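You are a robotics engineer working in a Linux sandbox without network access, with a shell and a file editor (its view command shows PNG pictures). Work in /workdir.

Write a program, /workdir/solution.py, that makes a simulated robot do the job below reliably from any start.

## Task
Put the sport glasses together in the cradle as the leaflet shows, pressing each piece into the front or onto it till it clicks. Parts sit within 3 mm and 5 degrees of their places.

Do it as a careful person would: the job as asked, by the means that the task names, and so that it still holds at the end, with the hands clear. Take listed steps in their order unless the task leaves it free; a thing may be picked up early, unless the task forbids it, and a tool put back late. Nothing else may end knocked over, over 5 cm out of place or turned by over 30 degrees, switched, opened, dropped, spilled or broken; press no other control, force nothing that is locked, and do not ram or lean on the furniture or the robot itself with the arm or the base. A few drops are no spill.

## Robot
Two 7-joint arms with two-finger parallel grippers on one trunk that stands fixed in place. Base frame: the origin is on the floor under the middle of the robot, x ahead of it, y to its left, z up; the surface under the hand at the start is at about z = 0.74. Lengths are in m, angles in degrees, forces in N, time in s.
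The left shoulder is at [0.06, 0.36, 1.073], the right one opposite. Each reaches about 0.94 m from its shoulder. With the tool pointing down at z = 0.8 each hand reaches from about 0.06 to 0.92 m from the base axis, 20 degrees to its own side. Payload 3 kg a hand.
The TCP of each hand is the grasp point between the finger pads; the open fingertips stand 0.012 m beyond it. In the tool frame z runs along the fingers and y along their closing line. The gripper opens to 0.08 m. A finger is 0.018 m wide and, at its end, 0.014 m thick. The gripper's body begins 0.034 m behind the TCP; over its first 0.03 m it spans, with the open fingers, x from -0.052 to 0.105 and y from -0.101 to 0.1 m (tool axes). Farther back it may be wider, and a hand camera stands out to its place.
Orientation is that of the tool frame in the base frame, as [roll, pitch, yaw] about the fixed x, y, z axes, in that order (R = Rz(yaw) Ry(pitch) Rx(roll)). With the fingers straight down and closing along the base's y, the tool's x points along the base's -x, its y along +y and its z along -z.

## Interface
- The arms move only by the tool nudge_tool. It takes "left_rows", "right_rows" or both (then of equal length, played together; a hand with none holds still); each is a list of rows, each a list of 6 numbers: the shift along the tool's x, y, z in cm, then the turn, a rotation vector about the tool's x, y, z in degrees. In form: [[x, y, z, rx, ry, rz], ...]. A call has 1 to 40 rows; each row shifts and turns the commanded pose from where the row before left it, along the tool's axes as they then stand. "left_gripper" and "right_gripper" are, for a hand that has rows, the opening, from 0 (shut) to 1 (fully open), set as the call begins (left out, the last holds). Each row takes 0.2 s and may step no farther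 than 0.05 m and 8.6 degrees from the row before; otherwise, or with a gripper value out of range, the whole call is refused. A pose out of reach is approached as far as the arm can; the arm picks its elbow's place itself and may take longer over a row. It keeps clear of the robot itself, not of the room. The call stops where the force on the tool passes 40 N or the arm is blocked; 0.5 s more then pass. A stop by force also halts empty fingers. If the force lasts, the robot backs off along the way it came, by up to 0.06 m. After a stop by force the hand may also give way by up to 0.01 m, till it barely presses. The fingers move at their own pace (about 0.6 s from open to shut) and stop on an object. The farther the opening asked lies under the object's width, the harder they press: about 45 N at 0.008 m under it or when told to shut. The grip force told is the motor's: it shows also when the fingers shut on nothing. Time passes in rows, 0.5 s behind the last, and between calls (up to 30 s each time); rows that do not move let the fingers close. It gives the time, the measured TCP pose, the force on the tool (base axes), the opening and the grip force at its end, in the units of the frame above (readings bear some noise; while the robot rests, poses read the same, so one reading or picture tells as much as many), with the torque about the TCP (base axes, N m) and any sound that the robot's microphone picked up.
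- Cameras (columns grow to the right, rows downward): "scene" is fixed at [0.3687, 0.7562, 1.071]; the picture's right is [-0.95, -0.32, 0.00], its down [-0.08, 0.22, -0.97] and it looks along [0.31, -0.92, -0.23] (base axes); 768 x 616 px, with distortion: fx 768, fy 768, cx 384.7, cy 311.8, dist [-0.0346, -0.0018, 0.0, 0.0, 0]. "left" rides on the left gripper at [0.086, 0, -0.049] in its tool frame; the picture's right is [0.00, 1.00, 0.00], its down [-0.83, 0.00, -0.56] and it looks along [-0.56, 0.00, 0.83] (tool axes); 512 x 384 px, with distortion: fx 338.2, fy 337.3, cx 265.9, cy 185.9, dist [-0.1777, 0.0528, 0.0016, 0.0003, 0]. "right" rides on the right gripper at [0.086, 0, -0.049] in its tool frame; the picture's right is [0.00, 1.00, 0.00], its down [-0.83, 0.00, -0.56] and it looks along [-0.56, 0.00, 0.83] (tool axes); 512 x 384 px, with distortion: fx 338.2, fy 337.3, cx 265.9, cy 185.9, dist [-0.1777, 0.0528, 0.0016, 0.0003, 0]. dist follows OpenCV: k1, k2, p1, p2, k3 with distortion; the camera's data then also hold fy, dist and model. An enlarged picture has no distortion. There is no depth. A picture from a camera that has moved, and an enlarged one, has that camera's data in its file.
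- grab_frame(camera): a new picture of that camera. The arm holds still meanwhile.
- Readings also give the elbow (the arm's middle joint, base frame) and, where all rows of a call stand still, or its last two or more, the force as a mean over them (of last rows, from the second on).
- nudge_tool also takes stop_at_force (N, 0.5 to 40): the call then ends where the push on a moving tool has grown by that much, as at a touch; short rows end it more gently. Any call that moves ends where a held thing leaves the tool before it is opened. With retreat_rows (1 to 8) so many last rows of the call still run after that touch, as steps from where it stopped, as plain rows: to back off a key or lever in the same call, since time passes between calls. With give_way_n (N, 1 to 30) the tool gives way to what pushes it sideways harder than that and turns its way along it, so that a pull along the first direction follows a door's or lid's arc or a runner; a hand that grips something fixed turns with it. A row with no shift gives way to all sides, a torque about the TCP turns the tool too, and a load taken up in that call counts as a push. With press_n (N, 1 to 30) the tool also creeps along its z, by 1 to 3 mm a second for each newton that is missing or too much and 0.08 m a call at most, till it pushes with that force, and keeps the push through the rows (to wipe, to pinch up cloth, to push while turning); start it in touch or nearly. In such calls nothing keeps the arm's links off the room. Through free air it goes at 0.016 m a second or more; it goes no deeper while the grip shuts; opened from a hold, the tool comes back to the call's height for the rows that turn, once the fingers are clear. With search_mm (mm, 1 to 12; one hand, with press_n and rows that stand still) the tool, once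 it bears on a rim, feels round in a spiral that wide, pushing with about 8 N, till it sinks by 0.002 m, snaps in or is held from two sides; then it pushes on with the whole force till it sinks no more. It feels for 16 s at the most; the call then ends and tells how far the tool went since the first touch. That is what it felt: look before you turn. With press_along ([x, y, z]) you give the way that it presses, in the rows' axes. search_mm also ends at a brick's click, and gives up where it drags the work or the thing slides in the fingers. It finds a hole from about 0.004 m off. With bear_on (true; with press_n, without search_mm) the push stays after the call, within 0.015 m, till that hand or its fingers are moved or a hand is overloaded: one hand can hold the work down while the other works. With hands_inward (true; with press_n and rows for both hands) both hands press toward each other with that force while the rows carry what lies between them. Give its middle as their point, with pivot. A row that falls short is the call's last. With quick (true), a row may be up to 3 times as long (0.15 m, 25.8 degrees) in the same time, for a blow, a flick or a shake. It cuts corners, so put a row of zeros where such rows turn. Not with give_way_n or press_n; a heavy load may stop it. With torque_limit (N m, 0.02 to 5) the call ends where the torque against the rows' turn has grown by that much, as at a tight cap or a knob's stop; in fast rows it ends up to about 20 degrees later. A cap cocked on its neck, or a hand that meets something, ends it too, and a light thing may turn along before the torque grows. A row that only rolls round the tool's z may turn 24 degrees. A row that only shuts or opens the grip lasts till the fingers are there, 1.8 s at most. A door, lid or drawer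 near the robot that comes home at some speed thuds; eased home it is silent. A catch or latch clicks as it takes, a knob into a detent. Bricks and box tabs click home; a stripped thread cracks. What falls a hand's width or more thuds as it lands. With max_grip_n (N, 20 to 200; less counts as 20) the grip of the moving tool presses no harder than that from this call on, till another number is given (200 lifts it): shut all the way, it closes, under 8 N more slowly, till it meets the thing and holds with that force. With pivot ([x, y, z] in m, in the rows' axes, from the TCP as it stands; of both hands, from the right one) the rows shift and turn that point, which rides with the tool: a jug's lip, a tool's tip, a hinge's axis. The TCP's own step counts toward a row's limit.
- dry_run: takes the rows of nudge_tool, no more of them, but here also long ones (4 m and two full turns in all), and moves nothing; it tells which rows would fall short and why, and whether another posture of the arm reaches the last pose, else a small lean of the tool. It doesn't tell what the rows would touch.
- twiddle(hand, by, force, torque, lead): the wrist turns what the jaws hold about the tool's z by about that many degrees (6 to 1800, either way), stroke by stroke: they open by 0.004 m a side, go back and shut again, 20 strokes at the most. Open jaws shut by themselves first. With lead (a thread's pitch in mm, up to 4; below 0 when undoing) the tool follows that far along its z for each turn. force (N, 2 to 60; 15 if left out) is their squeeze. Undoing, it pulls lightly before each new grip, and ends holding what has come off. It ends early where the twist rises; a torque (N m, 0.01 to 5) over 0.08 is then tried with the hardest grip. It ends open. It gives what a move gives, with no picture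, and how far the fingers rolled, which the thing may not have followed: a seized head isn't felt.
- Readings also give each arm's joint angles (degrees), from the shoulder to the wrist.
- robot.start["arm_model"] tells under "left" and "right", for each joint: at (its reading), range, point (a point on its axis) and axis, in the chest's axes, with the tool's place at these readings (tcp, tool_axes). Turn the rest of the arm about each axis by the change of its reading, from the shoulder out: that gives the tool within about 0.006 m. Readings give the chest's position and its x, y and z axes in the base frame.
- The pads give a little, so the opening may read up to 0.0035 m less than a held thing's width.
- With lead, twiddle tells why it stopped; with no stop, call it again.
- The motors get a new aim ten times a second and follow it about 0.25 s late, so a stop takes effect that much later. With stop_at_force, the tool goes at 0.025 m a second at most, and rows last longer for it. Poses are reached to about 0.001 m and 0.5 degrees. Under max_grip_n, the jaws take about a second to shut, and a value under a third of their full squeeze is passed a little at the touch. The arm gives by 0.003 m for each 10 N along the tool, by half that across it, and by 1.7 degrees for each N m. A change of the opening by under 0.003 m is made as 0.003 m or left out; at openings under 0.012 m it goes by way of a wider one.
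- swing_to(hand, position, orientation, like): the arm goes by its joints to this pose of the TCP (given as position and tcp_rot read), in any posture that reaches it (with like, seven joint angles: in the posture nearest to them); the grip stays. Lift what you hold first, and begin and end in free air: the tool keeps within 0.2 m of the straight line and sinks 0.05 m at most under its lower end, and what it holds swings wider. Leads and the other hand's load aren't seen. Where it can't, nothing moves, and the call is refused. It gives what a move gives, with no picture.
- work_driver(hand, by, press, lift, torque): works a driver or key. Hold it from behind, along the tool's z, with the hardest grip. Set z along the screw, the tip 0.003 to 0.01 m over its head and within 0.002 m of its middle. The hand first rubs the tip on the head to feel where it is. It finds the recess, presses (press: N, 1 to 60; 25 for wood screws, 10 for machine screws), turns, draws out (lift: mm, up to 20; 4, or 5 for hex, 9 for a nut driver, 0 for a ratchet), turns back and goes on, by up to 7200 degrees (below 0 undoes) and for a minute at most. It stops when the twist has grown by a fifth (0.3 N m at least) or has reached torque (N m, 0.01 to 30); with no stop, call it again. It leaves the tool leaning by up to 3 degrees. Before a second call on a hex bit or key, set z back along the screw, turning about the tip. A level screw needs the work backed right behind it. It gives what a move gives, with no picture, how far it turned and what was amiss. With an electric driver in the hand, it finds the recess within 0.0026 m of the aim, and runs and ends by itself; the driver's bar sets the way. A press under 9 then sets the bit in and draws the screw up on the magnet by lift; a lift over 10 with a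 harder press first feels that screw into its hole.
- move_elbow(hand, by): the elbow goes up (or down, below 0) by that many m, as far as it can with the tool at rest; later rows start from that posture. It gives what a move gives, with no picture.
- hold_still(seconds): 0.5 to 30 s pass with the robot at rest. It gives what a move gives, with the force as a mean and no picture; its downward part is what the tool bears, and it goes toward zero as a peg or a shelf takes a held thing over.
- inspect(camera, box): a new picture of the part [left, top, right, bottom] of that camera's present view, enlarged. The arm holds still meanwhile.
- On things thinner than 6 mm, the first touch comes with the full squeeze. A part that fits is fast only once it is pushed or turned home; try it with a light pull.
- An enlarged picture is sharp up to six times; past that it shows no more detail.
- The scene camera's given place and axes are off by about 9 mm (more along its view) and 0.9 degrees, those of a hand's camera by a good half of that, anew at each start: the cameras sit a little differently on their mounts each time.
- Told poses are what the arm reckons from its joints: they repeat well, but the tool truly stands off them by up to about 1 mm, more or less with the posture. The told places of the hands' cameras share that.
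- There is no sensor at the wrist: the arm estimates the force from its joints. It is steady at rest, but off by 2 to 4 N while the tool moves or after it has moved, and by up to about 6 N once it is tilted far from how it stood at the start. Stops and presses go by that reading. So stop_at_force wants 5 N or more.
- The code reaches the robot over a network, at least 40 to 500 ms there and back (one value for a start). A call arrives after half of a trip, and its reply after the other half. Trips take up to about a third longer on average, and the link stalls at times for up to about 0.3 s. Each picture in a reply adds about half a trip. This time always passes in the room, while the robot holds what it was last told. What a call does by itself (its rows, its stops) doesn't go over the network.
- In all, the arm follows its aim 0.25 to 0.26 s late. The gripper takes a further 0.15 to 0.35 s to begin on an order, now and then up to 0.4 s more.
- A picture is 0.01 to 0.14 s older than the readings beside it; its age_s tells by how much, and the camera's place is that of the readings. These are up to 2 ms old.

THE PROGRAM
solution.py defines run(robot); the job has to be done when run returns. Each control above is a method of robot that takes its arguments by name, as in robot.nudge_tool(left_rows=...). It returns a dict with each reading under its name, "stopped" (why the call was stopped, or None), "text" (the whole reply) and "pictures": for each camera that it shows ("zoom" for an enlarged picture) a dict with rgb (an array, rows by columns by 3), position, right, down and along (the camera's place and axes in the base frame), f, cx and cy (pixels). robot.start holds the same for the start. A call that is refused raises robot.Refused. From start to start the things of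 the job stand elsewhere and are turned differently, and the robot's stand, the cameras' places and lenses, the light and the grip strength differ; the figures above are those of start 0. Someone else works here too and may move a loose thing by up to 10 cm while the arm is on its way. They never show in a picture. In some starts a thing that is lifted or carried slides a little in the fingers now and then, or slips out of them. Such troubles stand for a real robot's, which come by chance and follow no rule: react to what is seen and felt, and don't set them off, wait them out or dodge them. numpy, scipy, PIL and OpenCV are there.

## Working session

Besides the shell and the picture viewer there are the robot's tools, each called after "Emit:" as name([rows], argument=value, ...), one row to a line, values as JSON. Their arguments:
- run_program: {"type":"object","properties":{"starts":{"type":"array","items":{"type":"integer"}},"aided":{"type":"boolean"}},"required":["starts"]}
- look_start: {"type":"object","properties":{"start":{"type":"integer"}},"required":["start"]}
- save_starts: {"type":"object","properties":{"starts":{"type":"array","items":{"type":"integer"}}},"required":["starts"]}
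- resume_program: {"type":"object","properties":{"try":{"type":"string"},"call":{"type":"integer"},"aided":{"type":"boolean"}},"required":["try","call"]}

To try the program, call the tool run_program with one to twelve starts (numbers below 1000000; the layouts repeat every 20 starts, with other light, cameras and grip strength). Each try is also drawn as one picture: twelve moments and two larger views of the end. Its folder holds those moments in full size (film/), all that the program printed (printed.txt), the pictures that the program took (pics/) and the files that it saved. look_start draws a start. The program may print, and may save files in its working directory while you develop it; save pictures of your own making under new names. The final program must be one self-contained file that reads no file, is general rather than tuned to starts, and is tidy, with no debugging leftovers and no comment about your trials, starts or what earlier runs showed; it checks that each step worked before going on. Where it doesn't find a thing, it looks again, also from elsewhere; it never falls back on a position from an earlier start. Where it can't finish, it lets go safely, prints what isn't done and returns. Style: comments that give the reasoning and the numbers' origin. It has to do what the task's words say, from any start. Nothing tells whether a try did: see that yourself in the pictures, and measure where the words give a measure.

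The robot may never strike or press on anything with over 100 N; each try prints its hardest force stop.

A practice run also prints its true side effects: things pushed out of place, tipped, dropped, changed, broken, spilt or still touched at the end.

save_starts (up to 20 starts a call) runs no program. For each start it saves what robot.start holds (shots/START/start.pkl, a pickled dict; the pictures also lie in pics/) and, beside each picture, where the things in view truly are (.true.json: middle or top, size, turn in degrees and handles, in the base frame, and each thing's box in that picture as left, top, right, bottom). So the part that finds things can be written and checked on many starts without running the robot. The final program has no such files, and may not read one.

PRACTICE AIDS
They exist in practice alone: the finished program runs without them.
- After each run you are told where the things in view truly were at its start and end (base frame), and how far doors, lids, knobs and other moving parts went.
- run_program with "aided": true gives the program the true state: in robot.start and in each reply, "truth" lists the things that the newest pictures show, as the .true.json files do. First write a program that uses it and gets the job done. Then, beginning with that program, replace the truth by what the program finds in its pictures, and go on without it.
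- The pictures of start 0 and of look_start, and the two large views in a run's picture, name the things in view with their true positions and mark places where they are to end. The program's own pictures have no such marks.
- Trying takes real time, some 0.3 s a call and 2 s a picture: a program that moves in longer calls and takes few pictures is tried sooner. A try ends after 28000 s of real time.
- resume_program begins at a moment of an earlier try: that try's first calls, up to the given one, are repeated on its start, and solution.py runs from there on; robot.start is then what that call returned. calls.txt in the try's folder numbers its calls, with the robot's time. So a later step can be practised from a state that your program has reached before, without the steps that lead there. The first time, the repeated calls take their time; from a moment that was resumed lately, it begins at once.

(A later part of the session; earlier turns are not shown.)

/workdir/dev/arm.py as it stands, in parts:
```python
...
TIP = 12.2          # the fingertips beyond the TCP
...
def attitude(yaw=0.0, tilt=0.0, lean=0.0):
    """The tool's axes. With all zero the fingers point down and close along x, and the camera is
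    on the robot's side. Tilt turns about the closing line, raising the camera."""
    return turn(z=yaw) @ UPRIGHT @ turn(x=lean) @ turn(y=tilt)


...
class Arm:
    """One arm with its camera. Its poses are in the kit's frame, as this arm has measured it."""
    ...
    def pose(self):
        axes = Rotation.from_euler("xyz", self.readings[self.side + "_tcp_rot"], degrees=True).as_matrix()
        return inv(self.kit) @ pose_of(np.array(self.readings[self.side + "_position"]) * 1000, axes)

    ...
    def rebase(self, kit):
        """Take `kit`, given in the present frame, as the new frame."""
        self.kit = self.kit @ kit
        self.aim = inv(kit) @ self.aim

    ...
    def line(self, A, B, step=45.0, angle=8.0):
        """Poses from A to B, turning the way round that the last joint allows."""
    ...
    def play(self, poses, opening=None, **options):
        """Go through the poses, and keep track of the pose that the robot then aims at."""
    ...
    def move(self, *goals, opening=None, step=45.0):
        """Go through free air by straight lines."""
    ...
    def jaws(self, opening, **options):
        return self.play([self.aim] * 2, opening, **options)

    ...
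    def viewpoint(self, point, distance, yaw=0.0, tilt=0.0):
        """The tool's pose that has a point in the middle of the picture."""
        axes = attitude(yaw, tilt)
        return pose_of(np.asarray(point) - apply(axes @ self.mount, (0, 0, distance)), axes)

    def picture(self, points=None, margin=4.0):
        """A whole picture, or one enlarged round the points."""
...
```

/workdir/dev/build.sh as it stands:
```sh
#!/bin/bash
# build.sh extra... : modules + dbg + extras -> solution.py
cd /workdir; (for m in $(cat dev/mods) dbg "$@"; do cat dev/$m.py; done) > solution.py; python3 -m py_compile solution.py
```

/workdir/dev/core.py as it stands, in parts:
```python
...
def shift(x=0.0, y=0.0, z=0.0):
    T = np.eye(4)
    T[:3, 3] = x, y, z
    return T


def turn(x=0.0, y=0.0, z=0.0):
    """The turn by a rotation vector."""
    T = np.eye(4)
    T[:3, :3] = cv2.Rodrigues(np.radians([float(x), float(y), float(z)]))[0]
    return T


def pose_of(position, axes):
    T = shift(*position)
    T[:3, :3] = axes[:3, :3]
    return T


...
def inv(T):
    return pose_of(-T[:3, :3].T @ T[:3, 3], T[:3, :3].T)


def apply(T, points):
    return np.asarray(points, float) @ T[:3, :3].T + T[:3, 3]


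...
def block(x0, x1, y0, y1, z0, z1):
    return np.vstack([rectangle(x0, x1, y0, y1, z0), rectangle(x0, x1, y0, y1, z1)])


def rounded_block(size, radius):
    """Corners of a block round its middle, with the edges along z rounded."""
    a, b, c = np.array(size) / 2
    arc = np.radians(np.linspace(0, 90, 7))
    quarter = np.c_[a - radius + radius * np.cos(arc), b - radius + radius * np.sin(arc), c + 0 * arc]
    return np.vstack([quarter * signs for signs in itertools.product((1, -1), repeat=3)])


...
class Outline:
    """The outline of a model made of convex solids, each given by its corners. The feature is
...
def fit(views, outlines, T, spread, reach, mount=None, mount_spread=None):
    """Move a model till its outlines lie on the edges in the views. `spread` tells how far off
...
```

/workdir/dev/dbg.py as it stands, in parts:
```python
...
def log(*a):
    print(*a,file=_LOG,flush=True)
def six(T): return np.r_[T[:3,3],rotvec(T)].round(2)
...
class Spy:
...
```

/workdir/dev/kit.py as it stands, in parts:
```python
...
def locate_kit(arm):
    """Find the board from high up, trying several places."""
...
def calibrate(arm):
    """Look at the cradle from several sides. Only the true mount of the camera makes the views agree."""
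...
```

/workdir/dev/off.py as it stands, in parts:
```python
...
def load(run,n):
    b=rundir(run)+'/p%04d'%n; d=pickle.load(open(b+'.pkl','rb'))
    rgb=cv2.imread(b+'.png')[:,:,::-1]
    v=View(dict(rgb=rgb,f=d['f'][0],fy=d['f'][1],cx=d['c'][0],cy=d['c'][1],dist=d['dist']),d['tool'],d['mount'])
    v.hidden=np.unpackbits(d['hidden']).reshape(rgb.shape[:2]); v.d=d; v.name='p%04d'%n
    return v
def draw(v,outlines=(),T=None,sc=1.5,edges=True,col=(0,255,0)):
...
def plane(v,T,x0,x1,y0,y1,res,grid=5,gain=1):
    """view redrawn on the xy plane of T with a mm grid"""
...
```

View /workdir/v/m.png

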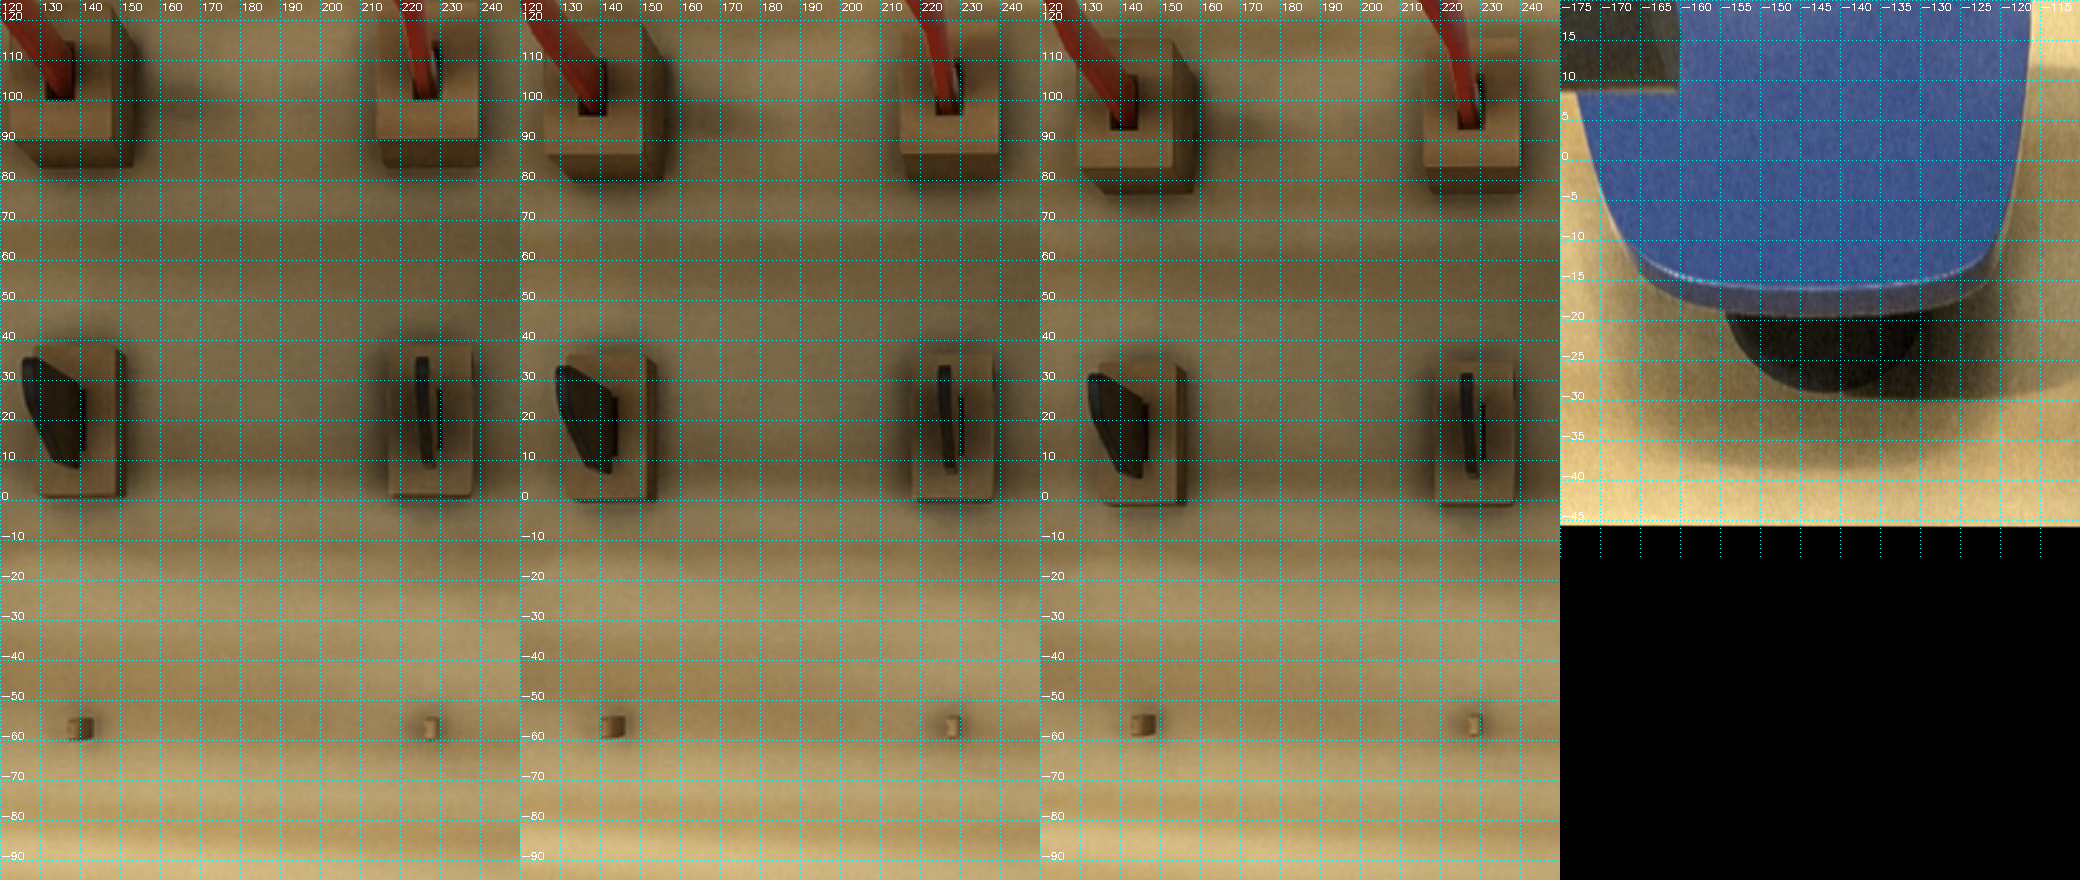

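```bash
cd /workdir/dev
cat > parts.py <<'E'


# ---------------------------------------------------------------- the parts

def prism(loop, z0, z1):
    return np.vstack([np.c_[loop, np.full(len(loop), float(z))] for z in (z0, z1)])


def grown(loop, by):
    along = np.roll(loop, -1, 0) - loop
    along /= np.linalg.norm(along, axis=1)[:, None]
    along += np.roll(along, 1, 0)
    return loop + by * along[:, ::-1] * (1, -1) / np.linalg.norm(along, axis=1)[:, None]


LENS = np.array([
    (21.3, -16.2), (22.5, -13.8), (24, -8.6), (25.6, 3.5), (26, 9.4), (25.8, 13.9), (25.2, 17), (24.3, 17.9),
    (21.8, 19.1), (16, 20.05), (6, 20.5), (-4, 20.55), (-13, 20.25), (-18, 19.9), (-23, 19), (-25.2, 17.8),
    (-25.95, 15.2), (-25.7, 10), (-24.8, 4), (-23, -4.4), (-21.4, -9.5), (-19.6, -13.6), (-17.9, -15.9),
    (-15.6, -17.75), (-12.8, -19), (-8.8, -19.9), (-2.5, -20.5), (4.5, -20.55), (11, -20.2), (15.8, -19.3),
    (19.3, -18)])
HALF_FRONT = [block(-1, 70, 19, 27.45, 0, 4.45), block(60, 70, -16.8, 20, 0, 4.45),
              prism(grown(LENS, 4.05) + (37.2, -2.9), 0, 4.45),
              rounded_block((8.9, 44.2, 12.5), 1.8) + (70.55, 5.3, 6.25), block(26, 42, 22.3, 24.3, 4, 10.2)]
FRONT = Outline([solid * (side, 1, 1) for solid in HALF_FRONT for side in (1, -1)], redness, 0.05,
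                only=lambda p: (p[:, 1] > 22) | (p[:, 1] < -16) | (abs(p[:, 0]) > 71)
                | (p[:, 1] < 2) & (abs(p[:, 0]) < 30))
E
echo "core arm kit parts" > mods
cat > e6.py <<'E'
def touch(a,goal,force=5,step=0.5,**k):
    return a.play(a.line(a.aim,goal,step),stop_at_force=force,**k)
def tru(a,name):
    for t in _TRUTH[0] or []:
        if name in t['name']: log('TRUE',t['name'],apply(inv(a.kit),np.array(t['centre'])*1000),t['yaw'],t['tilt'],t['foot_top_z'])
def run(robot):
    robot=Spy(robot); rd=dict(robot.start)
    L,R=Arm(robot,'left',rd),Arm(robot,'right',rd)
    R.move(pose_of((420,-200,300),attitude()))
    k=locate_kit(L); L.rebase(k); calibrate(L); R.rebase(inv(R.kit)@L.kit)
    log('kit',six(L.kit),'mount',six(L.mount))
    P=lambda x,y,z,*a: pose_of((x,y,z),attitude(*a))
    up=lambda T,h: shift(z=h)@T
    def zcal(a):
        a.move(P(-40,5,80),opening=0); a.move(P(-40,5,13+TIP+3),step=20); touch(a,P(-40,5,13+TIP-4))
        dz=a.pose()[2,3]-13-TIP; log('dz',dz); a.rebase(shift(z=dz)); a.mount=shift(z=-dz)@a.mount
        a.move(P(-40,5,100),opening=80)
    zcal(L)
    def front(a,F,sp=(3,3,1,.3,.3,2),r=4):
        v=a.picture(apply(F,block(-75,75,-28,28,0,13))); return fit([v],[FRONT],F,sp,r)[0]
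    F=shift(-172.5,99.5,12); G=shift(70.5,5,5.7+TIP)@attitude()
    L.move(up(F@shift(-40)@G,70)); F=front(L,F)
    L.move(up(F@G,30),opening=24); L.move(F@G,step=10); L.jaws(0); L.jaws(0)
    H=inv(L.pose())@F
    L.move(up(F@G,25),step=10); H2=inv(L.pose())@front(L,L.pose()@H,(2,2,1,2,2,2)); log('inhand',six(inv(H)@H2))
    S=shift(0,3,13)
    L.move(up(S@inv(H2),24),step=25); L.move(up(S@inv(H2),9),step=10); front(L,L.pose()@H2,(2,2,1,2,2,2))
    r=touch(L,up(S@inv(H2),-3),6,1); log(r['text']); log('front at',six(L.pose()@H2))
    L.jaws(20); L.move(up(L.aim,30)); L.move(P(-37,0,95),opening=80); F=front(L,S); tru(L,'front')
    for m,u in ((-1,-227.5),(1,-142.7)):
        O=Outline([prism(LENS*(m,1),-1,1)],coolness,0.05); T=shift(u,-16.4,15); G=shift(0,0,TIP-0.6)@attitude(-90)
        L.move(up(T@G,70),opening=56)
        T=fit([L.picture(apply(T,O.solids[0]))],[O],T,(3,3,.3,.1,.1,2),3)[0]
        L.move(up(T@G,8),step=25); L.move(T@G,step=4); L.jaws(0,max_grip_n=20); L.jaws(0)
        H=inv(L.pose())@T; L.move(up(T@G,25),step=10)
        T2=L.pose()@H; H2=inv(L.pose())@fit([L.picture(apply(T2,O.solids[0]))],[O],T2,(1,1,.3,1,3,2),3)[0]; log('inhand',six(inv(H)@H2))
        S=F@shift(m*37.2,-2.9,2.6)
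        L.move(up(S@inv(H2),24),step=25); L.move(up(S@inv(H2),6),step=10); L.picture(apply(S,O.solids[0]),10)
        r=touch(L,up(S@inv(H2),-3),6,.5); log(r['text']); log('lens at',six(inv(S)@L.pose()@H2)); L.picture(apply(S,O.solids[0]),10)
        L.jaws(45); L.move(up(L.aim,60)); L.picture(apply(S,O.solids[0]),10); tru(L,'lens')
        L.jaws(0); L.move(up(S@G,6),step=20); r=touch(L,up(S@G,-3),5,.5); log(r['text']); log('tip',six(inv(S)@L.pose()@shift(z=TIP)))
        r=L.play([L.aim]*10,press_n=25); log(r['text']); log('tip',six(inv(S)@L.pose()@shift(z=TIP)))
        L.move(up(L.aim,70),opening=60); L.picture(apply(S,O.solids[0]),10); tru(L,'lens')
    L.move(P(-380,-200,300))
    calibrate(R); zcal(R)
    log('STATE',base64.b64encode(pickle.dumps((L.kit,L.mount,R.kit,R.mount))).decode())
E
./build.sh e6
```

```text
(no output)
```

Emit:
run_program(starts=[19], aided=true)

```text
start 19: the program ran to its end; ended at 116 s after 92 calls; force stops 0; side effects: none; picture: runs/009_start19/film.png
truly, at the start (base frame, m): frame front middle [0.691, 0.132, 0.767], turned -90.0 degrees; left mirror lens middle [0.576, 0.102, 0.764], turned -90.0 degrees; nose pad middle [0.516, 0.15, 0.753], turned 32.0 degrees; brow pad middle [0.434, -0.337, 0.744], turned 3.0 degrees; side shield middle [0.606, -0.269, 0.772], turned -90.0 degrees; left sport temple middle [0.686, -0.263, 0.816], turned -90.0 degrees; ear grip middle [0.385, -0.199, 0.749], turned -180.0 degrees; right mirror lens middle [0.575, 0.187, 0.764], turned -90.0 degrees; nose pad middle [0.373, 0.07, 0.744], turned -40.0 degrees; brow pad middle [0.75, -0.038, 0.745], turned -104.0 degrees; side shield middle [0.606, -0.183, 0.772], turned -90.0 degrees; right sport temple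 middle [0.686, -0.188, 0.816], turned -90.0 degrees; ear grip middle [0.463, -0.066, 0.753], turned 62.0 degrees; glazing cradle middle [0.592, -0.041, 0.759], turned -90.0 degrees; nose rest middle [0.621, 0.334, 0.776], turned -90.0 degrees; nose rest middle [0.681, 0.334, 0.776], turned -90.0 degrees
truly, at the end (base frame, m): frame front middle [0.596, -0.041, 0.769], turned -90.0 degrees; left mirror lens middle [0.593, -0.078, 0.766], turned -90.0 degrees; nose pad middle [0.517, 0.15, 0.753], turned 30.0 degrees; brow pad middle [0.434, -0.337, 0.744], turned 3.0 degrees; side shield middle [0.607, -0.269, 0.772], turned -90.0 degrees; left sport temple middle [0.686, -0.262, 0.816], turned -90.0 degrees; ear grip middle [0.385, -0.199, 0.749], turned -180.0 degrees; right mirror lens middle [0.593, -0.004, 0.766], turned -90.0 degrees; nose pad middle [0.373, 0.07, 0.744], turned -40.0 degrees; brow pad middle [0.75, -0.038, 0.745], turned -104.0 degrees; side shield middle [0.606, -0.183, 0.772], turned -90.0 degrees; right sport temple middle [0.686, -0.189, 0.816], turned -90.0 degrees; ear grip middle [0.463, -0.066, 0.753], turned 63.0 degrees; glazing cradle middle [0.593, -0.041, 0.759], turned -90.0 degrees; glasses job board middle [0.567, -0.041, 0.754], turned -90.0 degrees; sport glasses leaflet middle [0.887, -0.019, 0.873], turned -88.0 degrees
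truly, parts that move: brown mailer left front ear turns from 90 (shut) to 0 (open) degrees: -0 at the start, -0 to -0 on the way, -0 at the end; brown mailer left outer wall turns from 90 (shut) to 0 (open) degrees: -0 at the start, -0 to -0 on the way, -0 at the end; brown mailer left wall top turns from 90 (shut) to 0 (open) degrees: 0 at the start, 0 to 0 on the way, 0 at the end; brown mailer left inner wall turns from 90 (shut) to 0 (open) degrees: 0 at the start, 0 to 0 on the way, 0 at the end
```

```bash
cd /workdir/dev; grep -v "^left_\|^right_\|^chest\|^time\|^truth" ../runs/009*/log.txt | cut -c1-250 | sed -n 17,200p
```

```text
kit [592.03 -40.83 750.13   0.01  -0.06 -89.74] mount [ 91.64   1.91 -45.02 -26.8  -26.82  86.85]
   #14 t=18 l move 16 to [-40.   5.  80.   0.   0.   0.] err [ 0.   0.4 -0.2] F [-0.5 -1.   0. ] w 0.0 25.6  
   #15 t=19 l move 3 to [-40.    5.   28.2   0.    0.    0. ] err [ 0.5 -0.  -0.2] F [1.4 0.5 0.5] w 0.0 25.9  
   #16 t=22 l touch 14 to [-40.    5.   21.2   0.    0.    0. ] err [0.5 0.2 4.2] F [-0.  -0.7  0.3] w 0.0 25.4 {'stop_at_force': 5} {'stopped': "stopped in row 11 (left hand): the force on the tool changed by as much as was asked; the commanded pose
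dz 0.18611421332450462
   #17 t=23 l move 2 to [-40.   5. 100.   0.   0.   0.] err [-1.  -0.7  0.1] F [ 0.6  0.1 -0.8] w 79.9 0.0  
   #18 t=24 l move 4 to [-142.   104.5   99.9    0.     0.     0. ] err [-0.1  0.4 -1.2] F [ 0.2 -0.3 -0.5] w 79.9 0.0  
   pic p0019 left front
   fit front ['p0019'] [-172.5   99.5   12.     0.     0.     0. ] -> [-171.73   99.9    11.4    -0.28    0.1     0.1 ] share 0.95
   #20 t=26 l move 2 to [-101.21  105.11   59.16    0.1     0.28   -0.1 ] err [ 0.5  0.1 -0.3] F [-0.5 -0.3  1.1] w 24.2 0.0  
   #21 t=27 l move 3 to [-101.21  105.11   29.16    0.1     0.28   -0.1 ] err [ 0.4  0.4 -0.3] F [-0.4 -1.   0.9] w 24.2 0.1  
   #22 t=28 l jaws 2 to [-101.12  105.22   29.08    0.06    0.35   -0.13] err [ 0.4  0.4 -0. ] F [ 0.3 -1.1  0.1] w 8.3 33.2  
   #23 t=29 l jaws 2 to [-101.12  105.22   29.08    0.06    0.35   -0.13] err [ 0.3  0.4 -0. ] F [ 0.1 -1.2  0.1] w 8.3 32.9  
   #24 t=30 l move 3 to [-101.21  105.11   54.16    0.1     0.28   -0.1 ] err [ 0.2  0.4 -0.2] F [ 0.4 -0.3 -0.5] w 8.3 32.5  
   pic p0025 left front
   fit front ['p0025'] [-171.92   99.69   36.31   -0.38    0.1     0.1 ] -> [-171.6    99.39   36.26   -0.47    0.4     0.62] share 0.96
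inhand [ 0.31 -0.31 -0.05 -0.09  0.3   0.52]
   #26 t=33 l move 8 to [70.51  8.16 55.22 -0.18  0.07  0.17] err [-0.3  0.6  0.5] F [-0.6  0.6 -0.9] w 8.3 32.7  
   #27 t=34 l move 2 to [70.51  8.16 40.22 -0.18  0.07  0.17] err [0.3 0.8 0.8] F [-0.6  0.1  0.2] w 8.3 32.8  
   pic p0028 left front
   fit front ['p0028'] [ 0.38  3.62 22.68  0.23 -0.1   0.22] -> [ 0.5   3.42 22.72  0.13 -0.17  0.23] share 0.98
   #29 t=37 l touch 13 to [70.51  8.16 28.22 -0.18  0.07  0.17] err [0.6 0.4 2.9] F [-1.1 -0.8  4.5] w 8.3 33.3 {'stop_at_force': 6} 
left joints allow a turn about the tool's z of: [280.0, -100.0]
front at [ 0.61  3.12 13.05 -0.07  0.1   0.22]
   #30 t=38 l jaws 2 to [70.51  8.16 28.22 -0.18  0.07  0.17] err [0.4 0.3 3. ] F [0.  0.1 0.5] w 20.3 0.1  
   #31 t=39 l move 1 to [70.51  8.16 58.22 -0.18  0.07  0.17] err [0.1 0.2 0.1] F [-1.1 -1.3 -0.4] w 20.3 0.0  
   #32 t=40 l move 3 to [-37.   0.  95.  -0.   0.   0.] err [ 1.3 -0.5  1. ] F [ 1.1 -1.4 -0.9] w 79.9 0.0  
   pic p0033 left front
   fit front ['p0033'] [ 0.  3. 13.  0.  0.  0.] -> [ 1.12  3.2  13.42 -0.22 -0.12  0.01] share 0.93
TRUE frame front [ 0.19  2.98 18.68] -90.0 0 [0.763, 0.776]
   #34 t=44 l move 12 to [-227.5  -16.4   96.6  -90.     0.     0. ] err [ 0.   0.7 -0.1] F [ 0.7 -1.2 -0.3] w 56.0 0.0  
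   pic p0035 left run
   fit run ['p0035'] [-227.5  -16.4   15.     0.     0.     0. ] -> [-228.01  -15.44   14.75    0.      0.02   -0.12] share 0.95
   #36 t=45 l move 3 to [-228.01  -15.44   34.35  -90.12    0.02   -0.  ] err [-0.2  0.7 -0.4] F [-0.1  0.2  0.2] w 56.0 0.1  
   #37 t=46 l move 2 to [-228.01  -15.44   26.35  -90.12    0.02   -0.  ] err [ 0.4 -0.3 -0.4] F [-0.1 -0.4 -0.4] w 56.0 0.1  
   #38 t=48 l jaws 2 to [-227.92  -15.49   26.27  -90.11    0.05    0.01] err [ 0.4 -0.2 -0.5] F [ 0.1 -0.5 -0.4] w 40.2 19.4 {'max_grip_n': 20} 
   #39 t=49 l jaws 2 to [-227.92  -15.49   26.27  -90.11    0.05    0.01] err [ 0.4 -0.2 -0.5] F [-0.  -0.4 -0.4] w 40.2 19.5  
   #40 t=50 l move 3 to [-228.01  -15.44   51.35  -90.12    0.02   -0.  ] err [ 0.2 -0.4 -0.3] F [ 0.3 -0.4  0.1] w 40.2 19.6  
   pic p0041 left run
   fit run ['p0041'] [-228.3   -15.64   39.95   -0.1     0.02   -0.12] -> [-228.03  -16.01   39.96    0.04   -0.11   -0.1 ] share 0.70
inhand [ 0.28 -0.37  0.    0.14 -0.13  0.02]
   #42 t=52 l move 8 to [-35.84   0.49  51.01 -89.95   0.12   0.4 ] err [ 0.6 -0.  -0.4] F [1.3 0.1 0.9] w 40.2 19.7  
   #43 t=53 l move 2 to [-35.84   0.49  33.01 -89.95   0.12   0.4 ] err [0.4 0.9 3.3] F [0.  0.4 5.5] w 40.2 19.4  
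   pic p0044 left run
   #45 t=56 l touch 20 to [-35.84   0.49  24.01 -89.95   0.12   0.4 ] err [ 0.8  0.8 12.4] F [ 0.4 -0.5  0.9] w 40.2 19.5 {'stop_at_force': 6} {'stopped': "stopped in row 7 (left hand): the force on the tool changed by as much as was asked; the comma
left joints allow a turn about the tool's z of: [190.0, -200.0]
stopped in row 7 (left hand): the force on the tool changed by as much as was asked; the commanded pose now lies on the row's line, as far along as the tool got
lens at [ 0.9   0.83  9.39  0.56 -0.29  0.09]
   pic p0046 left run
   #47 t=57 l jaws 2 to [-35.01   1.26  36.4  -89.86  -0.17  -0.15] err [-0.3 -0.7  0. ] F [0.8 0.2 3.2] w 45.1 0.0  
   #48 t=58 l move 2 to [-35.01   1.26  96.4  -89.86  -0.17  -0.15] err [-0.5 -0.5 -0.4] F [-0.6  0.1 -1.1] w 45.2 0.0  
   pic p0049 left run
TRUE left mirror lens [-142.89  -15.38   13.77] -90.0 0 [0.763, 0.765]
TRUE right mirror lens [-37.82   0.15  16.7 ] -91.0 0 [0.766, 0.769]
   #50 t=60 l jaws 2 to [-35.48   0.71  96.   -89.85   0.13   0.45] err [ 0.3  0.2 -0.6] F [ 1.2  0.3 -1. ] w 0.0 19.3  
   #51 t=62 l move 4 to [-36.1    0.35  33.56 -89.99  -0.12   0.22] err [ 0.3  0.3 -0.2] F [ 1.1 -0.1  0.4] w 0.0 19.5  
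   #52 t=64 l touch 18 to [-36.1    0.35  24.56 -89.99  -0.12   0.22] err [0.3 0.7 6.2] F [-0.1  0.   0.6] w 0.0 19.6 {'stop_at_force': 5} {'stopped': "stopped in row 10 (left hand): the force on the tool changed by as much as was asked; the commande
left joints allow a turn about the tool's z of: [190.0, -200.0]
stopped in row 10 (left hand): the force on the tool changed by as much as was asked; the commanded pose now lies on the row's line, as far along as the tool got
tip [  0.33   0.69   2.64  -0.21 179.84  -0.05]
   #53 t=67 l run 10 to [-35.81   1.05  30.8  -89.86  -0.27   0.25] err [ 0.3  0.3 -1.6] F [-4.6 -7.6 25.8] w 0.0 19.3 {'press_n': 25} {'heard': 'snap'}
left joints allow a turn about the tool's z of: [190.0, -200.0]
heard: snap
tip [  0.65   1.05   1.05  -0.21 179.74   0.43]
   #54 t=68 l move 2 to [-35.51   1.35  99.2  -89.86  -0.37  -0.05] err [ -0.6  -0.8 -12.5] F [-0.2 -0.1  0.1] w 60.3 0.1  
   pic p0055 left run
TRUE left mirror lens [-142.89  -15.38   13.77] -90.0 0 [0.763, 0.765]
TRUE right mirror lens [-36.82   1.15  15.7 ] -91.0 0 [0.765, 0.767]
   #56 t=69 l move 3 to [-142.7  -16.4   96.6  -90.     0.     0. ] err [0.2 0.3 0.4] F [ 1.2 -1.6  0.3] w 56.3 0.0  
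   pic p0057 left run
   fit run ['p0057'] [-142.7  -16.4   15.     0.     0.     0. ] -> [-143.02  -15.84   14.69    0.      0.02    0.06] share 0.94
   #58 t=70 l move 3 to [-143.02  -15.85   34.29  -89.94    0.02   -0.  ] err [ 0.4  0.6 -0.1] F [-0.  -1.4 -0.3] w 56.3 0.0  
   #59 t=71 l move 2 to [-143.02  -15.85   26.29  -89.94    0.02   -0.  ] err [0.2 0.2 0.1] F [-0.6 -0.1  0.2] w 56.3 0.0  
   #60 t=73 l jaws 2 to [-142.96  -15.8    26.31  -89.92    0.05   -0.02] err [0.2 0.1 0.1] F [-0.5 -0.1  0.1] w 40.2 18.6 {'max_grip_n': 20} 
   #61 t=74 l jaws 2 to [-142.96  -15.8    26.31  -89.92    0.05   -0.02] err [0.2 0.1 0.1] F [-0.5  0.   0.1] w 40.2 18.8  
   #62 t=75 l move 3 to [-143.02  -15.85   51.29  -89.94    0.02   -0.  ] err [-0.4  0.1  0.2] F [ 0.3 -0.9 -0.8] w 40.2 18.3  
   pic p0063 left run
   fit run ['p0063'] [-143.61  -15.92   39.79    0.      0.02    0.06] -> [-143.62  -15.83   39.78    0.45   -0.17    0.04] share 0.89
inhand [-0.01  0.1  -0.01  0.44 -0.19 -0.01]
   #64 t=78 l move 8 to [ 38.57   0.53  51.8  -89.89   0.18   0.61] err [-0.2 -0.6 -0.9] F [-0.4 -0.8 -0.8] w 40.2 19.1  
   #65 t=79 l move 2 to [ 38.57   0.53  33.8  -89.89   0.18   0.61] err [0.2 0.9 2.2] F [ 0.6 -0.2  5.2] w 40.2 18.4  
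   pic p0066 left run
   #67 t=81 l touch 19 to [ 38.57   0.53  24.8  -89.89   0.18   0.61] err [-0.1  0.8 11.4] F [ 0.8 -0.6 -0.2] w 40.2 19.0 {'stop_at_force': 6} {'stopped': "stopped in row 8 (left hand): the force on the tool changed by as much as was asked; the comma
left joints allow a turn about the tool's z of: [190.0, -190.0]
stopped in row 8 (left hand): the force on the tool changed by as much as was asked; the commanded pose now lies on the row's line, as far along as the tool got
lens at [-0.05  0.82  8.37  0.26 -0.05  0.04]
   pic p0068 left run
   #69 t=82 l jaws 2 to [ 38.49   1.33  36.16 -89.85   0.13   0.35] err [-0.2 -1.2  0.2] F [ 0.3 -1.2  1.7] w 45.2 0.0  
   #70 t=83 l move 2 to [ 38.49   1.33  96.16 -89.85   0.13   0.35] err [-0.4 -0.2  0. ] F [-0.3 -0.2  0.2] w 45.2 0.0  
   pic p0071 left run
TRUE left mirror lens [37.18  0.82 16.67] -90.0 0 [0.766, 0.769]
TRUE right mirror lens [-36.82   0.15  15.7 ] -90.0 0 [0.765, 0.767]
   #72 t=86 l jaws 2 to [ 38.12   1.08  96.16 -89.85   0.33   0.85] err [ 0.2  0.1 -0.3] F [ 0.3 -0.8 -0.8] w 0.0 19.2  
   #73 t=87 l move 4 to [ 38.3    0.36  33.71 -89.99  -0.12   0.22] err [ 0.5  0.3 -0.6] F [-0.8 -0.5 -0.5] w 0.0 18.9  
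   #74 t=90 l touch 18 to [ 38.3    0.36  24.71 -89.99  -0.12   0.22] err [0.6 0.9 6.1] F [-0.5 -0.2 -0.3] w 0.0 18.8 {'stop_at_force': 5} {'stopped': "stopped in row 11 (left hand): the force on the tool changed by as much as was asked; the commande
left joints allow a turn about the tool's z of: [190.0, -190.0]
stopped in row 11 (left hand): the force on the tool changed by as much as was asked; the commanded pose now lies on the row's line, as far along as the tool got
tip [  0.61   0.84   2.46  -0.21 179.94  -0.05]
   #75 t=93 l run 10 to [ 38.89   1.22  30.76 -89.86  -0.17   0.25] err [ 0.3 -0.2 -1.4] F [-7.3 -8.7 25.6] w 0.0 19.1 {'press_n': 25} {'heard': 'snap'}
left joints allow a turn about the tool's z of: [190.0, -190.0]
heard: snap
tip [  0.95   0.73   1.06  -0.21 179.74   0.58]
   #76 t=94 l move 2 to [ 39.19   1.02  99.36 -89.85  -0.37  -0.15] err [ -0.3  -1.1 -13.9] F [-0.7 -0.1  0.1] w 60.1 0.1  
   pic p0077 left run
TRUE left mirror lens [37.18  0.82 15.67] -90.0 0 [0.765, 0.767]
TRUE right mirror lens [-36.82   0.15  15.7 ] -90.0 0 [0.765, 0.767]
   #78 t=97 l move 12 to [-380. -200.  300.    0.    0.    0.] err [ 0.9 -0.3  0.2] F [ 1.2 -1.2 -0.3] w 60.1 0.0  
   #79 t=100 r move 9 to [ 45.74 -76.49 131.63  30.72 -20.     0.  ] err [ 0.9 -0.4 -1.2] F [ 0.8 -0.7  1.3] w 79.9 0.0  
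   pic p0080 right calibrate
   #81 t=102 r move 7 to [-15.18 -60.64 147.57 -14.28  -8.     0.  ] err [ 0.6 -0.1 -0.6] F [2.5 0.6 0.7] w 79.9 0.0  
   pic p0082 right calibrate
   #83 t=104 r move 6 to [  3.39  -8.26 151.58  20.72  12.     0.  ] err [ 0.7  0.1 -0.1] F [-0.7  0.6  0.2] w 79.9 0.0  
   pic p0084 right calibrate
   #85 t=106 r move 9 to [ 60.64 -15.18 147.57  75.72  -8.     0.  ] err [-0.1  0.2 -0. ] F [-0.1 -0.1  2.1] w 79.9 0.0  
   pic p0086 right calibrate
   #87 t=108 r move 7 to [ 36.99  22.27 154.96 120.72   0.     0.  ] err [ 0.4  0.9 -0.2] F [ 1.4 -1.4  0.5] w 79.9 0.1  
   pic p0088 right calibrate
   fit calibrate ['p0080', 'p0082', 'p0084', 'p0086', 'p0088'] [0. 0. 0. 0. 0. 0.] -> [ 0.21 -0.   -1.59 -0.    0.   -0.3 ] share 0.94
   fit calibrate ['p0080', 'p0082', 'p0084', 'p0086', 'p0088'] [ 0.21 -0.   -1.59 -0.    0.   -0.3 ] -> [ 0.27 -0.01 -1.66 -0.03  0.03 -0.21] share 0.82
   #89 t=112 r move 16 to [-40.   5.  80.   0.   0.   0.] err [ 0.4  0.2 -1.1] F [0.4 1.2 1.1] w 0.0 23.0  
   #90 t=114 r move 3 to [-40.    5.   28.2   0.    0.    0. ] err [-0.3  0.5  1.3] F [-0.6 -0.2  4.2] w 0.0 23.0  
   #91 t=115 r touch 15 to [-40.    5.   21.2   0.    0.    0. ] err [-0.3  0.5  8.4] F [-0.  -0.7  1.2] w 0.0 22.9 {'stop_at_force': 5} {'stopped': "stopped in row 4 (right hand): the force on the tool changed by as much as was asked; the commanded 
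dz 4.429166529899181
   #92 t=116 r move 2 to [-40.   5. 100.   0.   0.   0.] err [ 0.6 -0.2 -0.6] F [ 0.6  0.4 -2.1] w 79.9 0.0  
STATE gASV7gIAAAAAAAAojBZudW1weS5fY29yZS5tdWx0aWFycmF5lIwMX3JlY29uc3RydWN0lJOUjAVudW1weZSMB25kYXJyYXmUk5RLAIWUQwFilIeUUpQoSwFLBEsEhpRoA4wFZHR5cGWUk5SMAmY4lImIh5RSlChLA4wBPJROTk5K/////0r/////SwB0lGKJQ4AHSEq/7UZyP2tGJmvq/+8/kKPwIkjVSr9yHDDpPYCCQAMacd3q
```

```bash
cd /workdir/dev
python3 - <<'E'
from off import *
side=turn(z=90)@turn(x=90); front=turn(x=90); T=shift(225,95,0)
ims=[plane(load(8,67),T@side,-20,20,0,135,7,5,1.3),plane(load(8,72),T@front,-20,20,0,135,7,5,1.3)]
a=np.hstack(ims); b=np.vstack([np.hstack([draw(load(8,n),sc=1.0) for n in p]) for p in ((68,69),(73,74))])
W=np.zeros((a.shape[0],a.shape[1]+b.shape[1],3),np.uint8); W[:,:a.shape[1]]=a; W[:b.shape[0],a.shape[1]:]=b
cv2.imwrite('../v/m.png',W[:,:,::-1])
E
```

```text
(no output)
```

View /workdir/v/m.png

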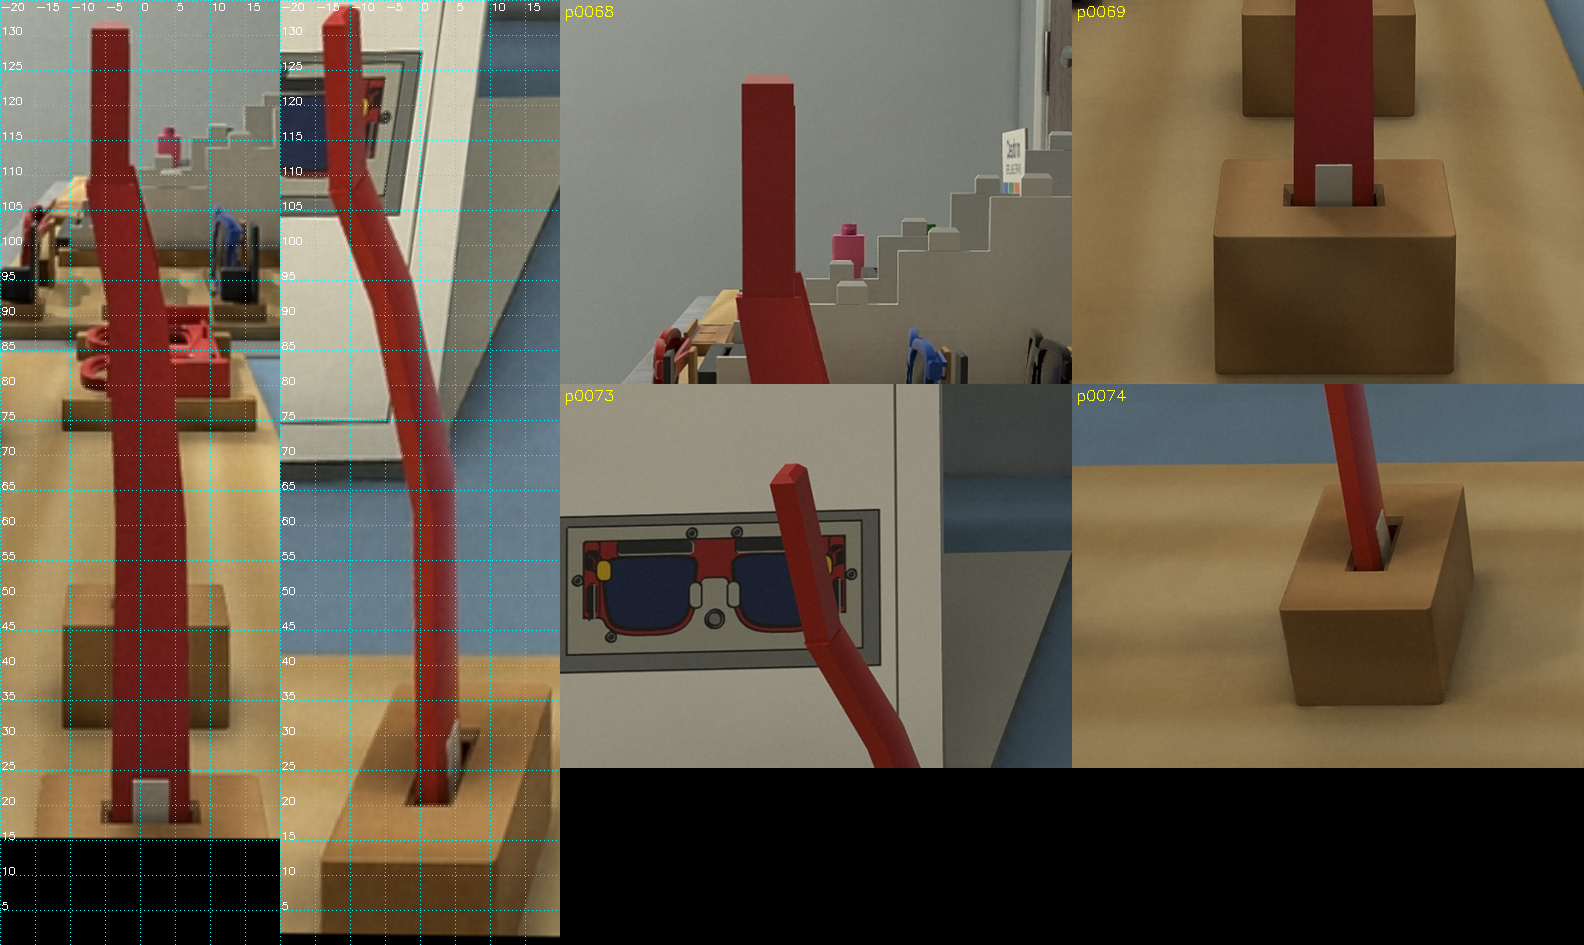

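```bash
cd /workdir/dev; S=$(grep ^STATE ../runs/009*/log.txt | cut -d' ' -f2); sed -n 1,5p e6.py > e7.py; cat >> e7.py <<E
def run(robot):
    robot=Spy(robot); rd=dict(robot.start); _CALL[0]=92
    robot.start=dict(robot.start); robot.start['pictures']={s:robot.grab_frame(camera=s)['pictures'][s] for s in ('left','right')}
    log(list(robot.start))
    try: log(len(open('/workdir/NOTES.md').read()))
    except Exception as e: log(repr(e))
    robot.start.setdefault('arm_model',{'left':{'point':[[.06,.36,0]]},'right':{'point':[[.06,-.36,0]]}}); rd.setdefault('chest position',[0,0,1.073])
    L,R=Arm(robot,'left',rd),Arm(robot,'right',rd)
    a,L.mount,b,R.mount=pickle.loads(base64.b64decode('$S'))
    L.rebase(inv(L.kit)@a); R.rebase(inv(R.kit)@b@shift(z=-3.6)); R.mount=shift(z=3.6)@R.mount
E
cat >> e7.py <<'E'
    P=lambda x,y,z,*a: pose_of((x,y,z),attitude(*a))
    up=lambda T,h: shift(z=h)@T
    box=lambda c,s: np.array(c)+block(-1,1,-1,1,-1,1)*np.array(s)/2
    def front(a,F,sp=(3,3,1,.3,.3,2),r=4):
        v=a.picture(apply(F,block(-75,75,-28,28,0,13))); return fit([v],[FRONT],F,sp,r)[0]
    def side(c,size,more=()):
        L.move(L.viewpoint(c,230,-90,-50),opening=80); p=R.aim
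        for yaw in (0,45,90):
            R.move(pose_of(p[:3,3],attitude(yaw,-20))); L.picture(box(c,size))
            for cc,ss in more: L.picture(box(cc,ss))
        R.move(p)
    G=P(227.8,16,36,0,-20)
    R.move(up(G,80),opening=24); R.picture(box((227.5,16,23),(16,30,44))); R.move(G,step=15); R.jaws(0); R.move(up(G,30),step=8); R.picture(box((227.5,16,53),(16,30,44)))
    R.move(P(0,-110,130,0,-20)); side((0,-110,116),(30,30,44)); L.move(P(-330,-130,200,-90,-20))
    R.move(P(70,-3,90,0,-20)); F=front(R,shift(0,3,13)); R.picture(box((70,-3,77),(16,30,44)))
    S=F@shift(70.5,-5.9,12.5+34)@attitude(0,-20)
    R.move(up(S,3),step=15); R.picture(box((70,-3,30),(16,30,20)))
    touch(R,up(S,-12),6,.7); log('sunk',six(inv(S)@R.pose())); R.picture(box((70,-3,30),(16,30,20)))
    touch(R,up(R.aim,-22),26,1); log('sunk',six(inv(S)@R.pose())); R.jaws(20); R.move(up(R.aim,60)); R.picture(box((70,-3,35),(16,30,44))); tru(R,'shield')
    G=P(217,91,124,0,-20,2)
    R.move(P(100,0,200,0,-20),up(G,70),opening=24); R.picture(box((222,95,70),(20,30,130))); R.move(G,step=15); R.jaws(0); R.move(up(G,30),step=6); R.picture(box((222,95,90),(20,30,120)))
    R.move(P(217,-110,200,0,-20),P(0,-110,200,0,-20)); side((0,-110,135),(30,30,125),[((0,-110,92),(36,36,30))]); tru(R,'temple'); L.move(P(-330,-130,200,-90,-20))
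    R.picture(box((5,-107,135),(30,30,125))); R.picture(box((8,-104,92),(20,20,30)))
    R.move(P(62,14,165,0,-20)); front(R,F); R.picture(box((70,19,40),(20,20,40)))
    log('STATE',base64.b64encode(pickle.dumps((L.kit,L.mount,R.kit,R.mount))).decode())
E
./build.sh e7
```

```text
(no output)
```

Emit:
resume_program(try="009_start19", call=92, aided=true)

```text
start 19: the program ran to its end; ended at 173 s after 53 calls; force stops 0; side effects: sg temple left is still touched; picture: runs/010_start19/film.png
truly, at the start (base frame, m): frame front middle [0.691, 0.132, 0.767], turned -90.0 degrees; left mirror lens middle [0.576, 0.102, 0.764], turned -90.0 degrees; nose pad middle [0.516, 0.15, 0.753], turned 32.0 degrees; brow pad middle [0.434, -0.337, 0.744], turned 3.0 degrees; side shield middle [0.606, -0.269, 0.772], turned -90.0 degrees; left sport temple middle [0.686, -0.263, 0.816], turned -90.0 degrees; ear grip middle [0.385, -0.199, 0.749], turned -180.0 degrees; right mirror lens middle [0.575, 0.187, 0.764], turned -90.0 degrees; nose pad middle [0.373, 0.07, 0.744], turned -40.0 degrees; brow pad middle [0.75, -0.038, 0.745], turned -104.0 degrees; side shield middle [0.606, -0.183, 0.772], turned -90.0 degrees; right sport temple middle [0.686, -0.188, 0.816], turned -90.0 degrees; ear grip middle [0.463, -0.066, 0.753], turned 62.0 degrees; glazing cradle middle [0.592, -0.041, 0.759], turned -90.0 degrees; nose rest middle [0.621, 0.334, 0.776], turned -90.0 degrees; nose rest middle [0.681, 0.334, 0.776], turned -90.0 degrees
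truly, at the end (base frame, m): frame front middle [0.596, -0.041, 0.769], turned -89.0 degrees; left mirror lens middle [0.594, -0.078, 0.766], turned -89.0 degrees; nose pad middle [0.517, 0.15, 0.753], turned 32.0 degrees; brow pad middle [0.434, -0.337, 0.744], turned 3.0 degrees; side shield middle [0.59, -0.112, 0.789], turned -89.0 degrees; left sport temple middle [0.614, -0.109, 0.857], turned -88.0 degrees; ear grip middle [0.385, -0.199, 0.749], turned -180.0 degrees; right mirror lens middle [0.592, -0.004, 0.766], turned -89.0 degrees; nose pad middle [0.373, 0.07, 0.744], turned -40.0 degrees; brow pad middle [0.75, -0.038, 0.745], turned -104.0 degrees; side shield middle [0.606, -0.182, 0.772], turned -90.0 degrees; right sport temple middle [0.686, -0.189, 0.816], turned -90.0 degrees; ear grip middle [0.463, -0.066, 0.753], turned 64.0 degrees; glazing cradle middle [0.593, -0.041, 0.759], turned -90.0 degrees; glasses job board middle [0.567, -0.041, 0.754], turned -90.0 degrees; nose rest middle [0.621, 0.334, 0.776], turned -90.0 degrees
truly, parts that move: brown mailer left front ear turns from 90 (shut) to 0 (open) degrees: -0 at the start, -0 to -0 on the way, -0 at the end; brown mailer left outer wall turns from 90 (shut) to 0 (open) degrees: -0 at the start, -0 to -0 on the way, -0 at the end; brown mailer left wall top turns from 90 (shut) to 0 (open) degrees: 0 at the start, 0 to 0 on the way, 0 at the end; brown mailer left inner wall turns from 90 (shut) to 0 (open) degrees: 0 at the start, 0 to 0 on the way, 0 at the end; brown mailer left back ear turns from 90 (shut) to 0 (open) degrees: 0 at the start, 0 to 0 on the way, 0 at the end; brown mailer left lid wing turns from 90 (shut) to 0 (open) degrees: 0 at the start, 0 to 0 on the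 way, 0 at the end
```

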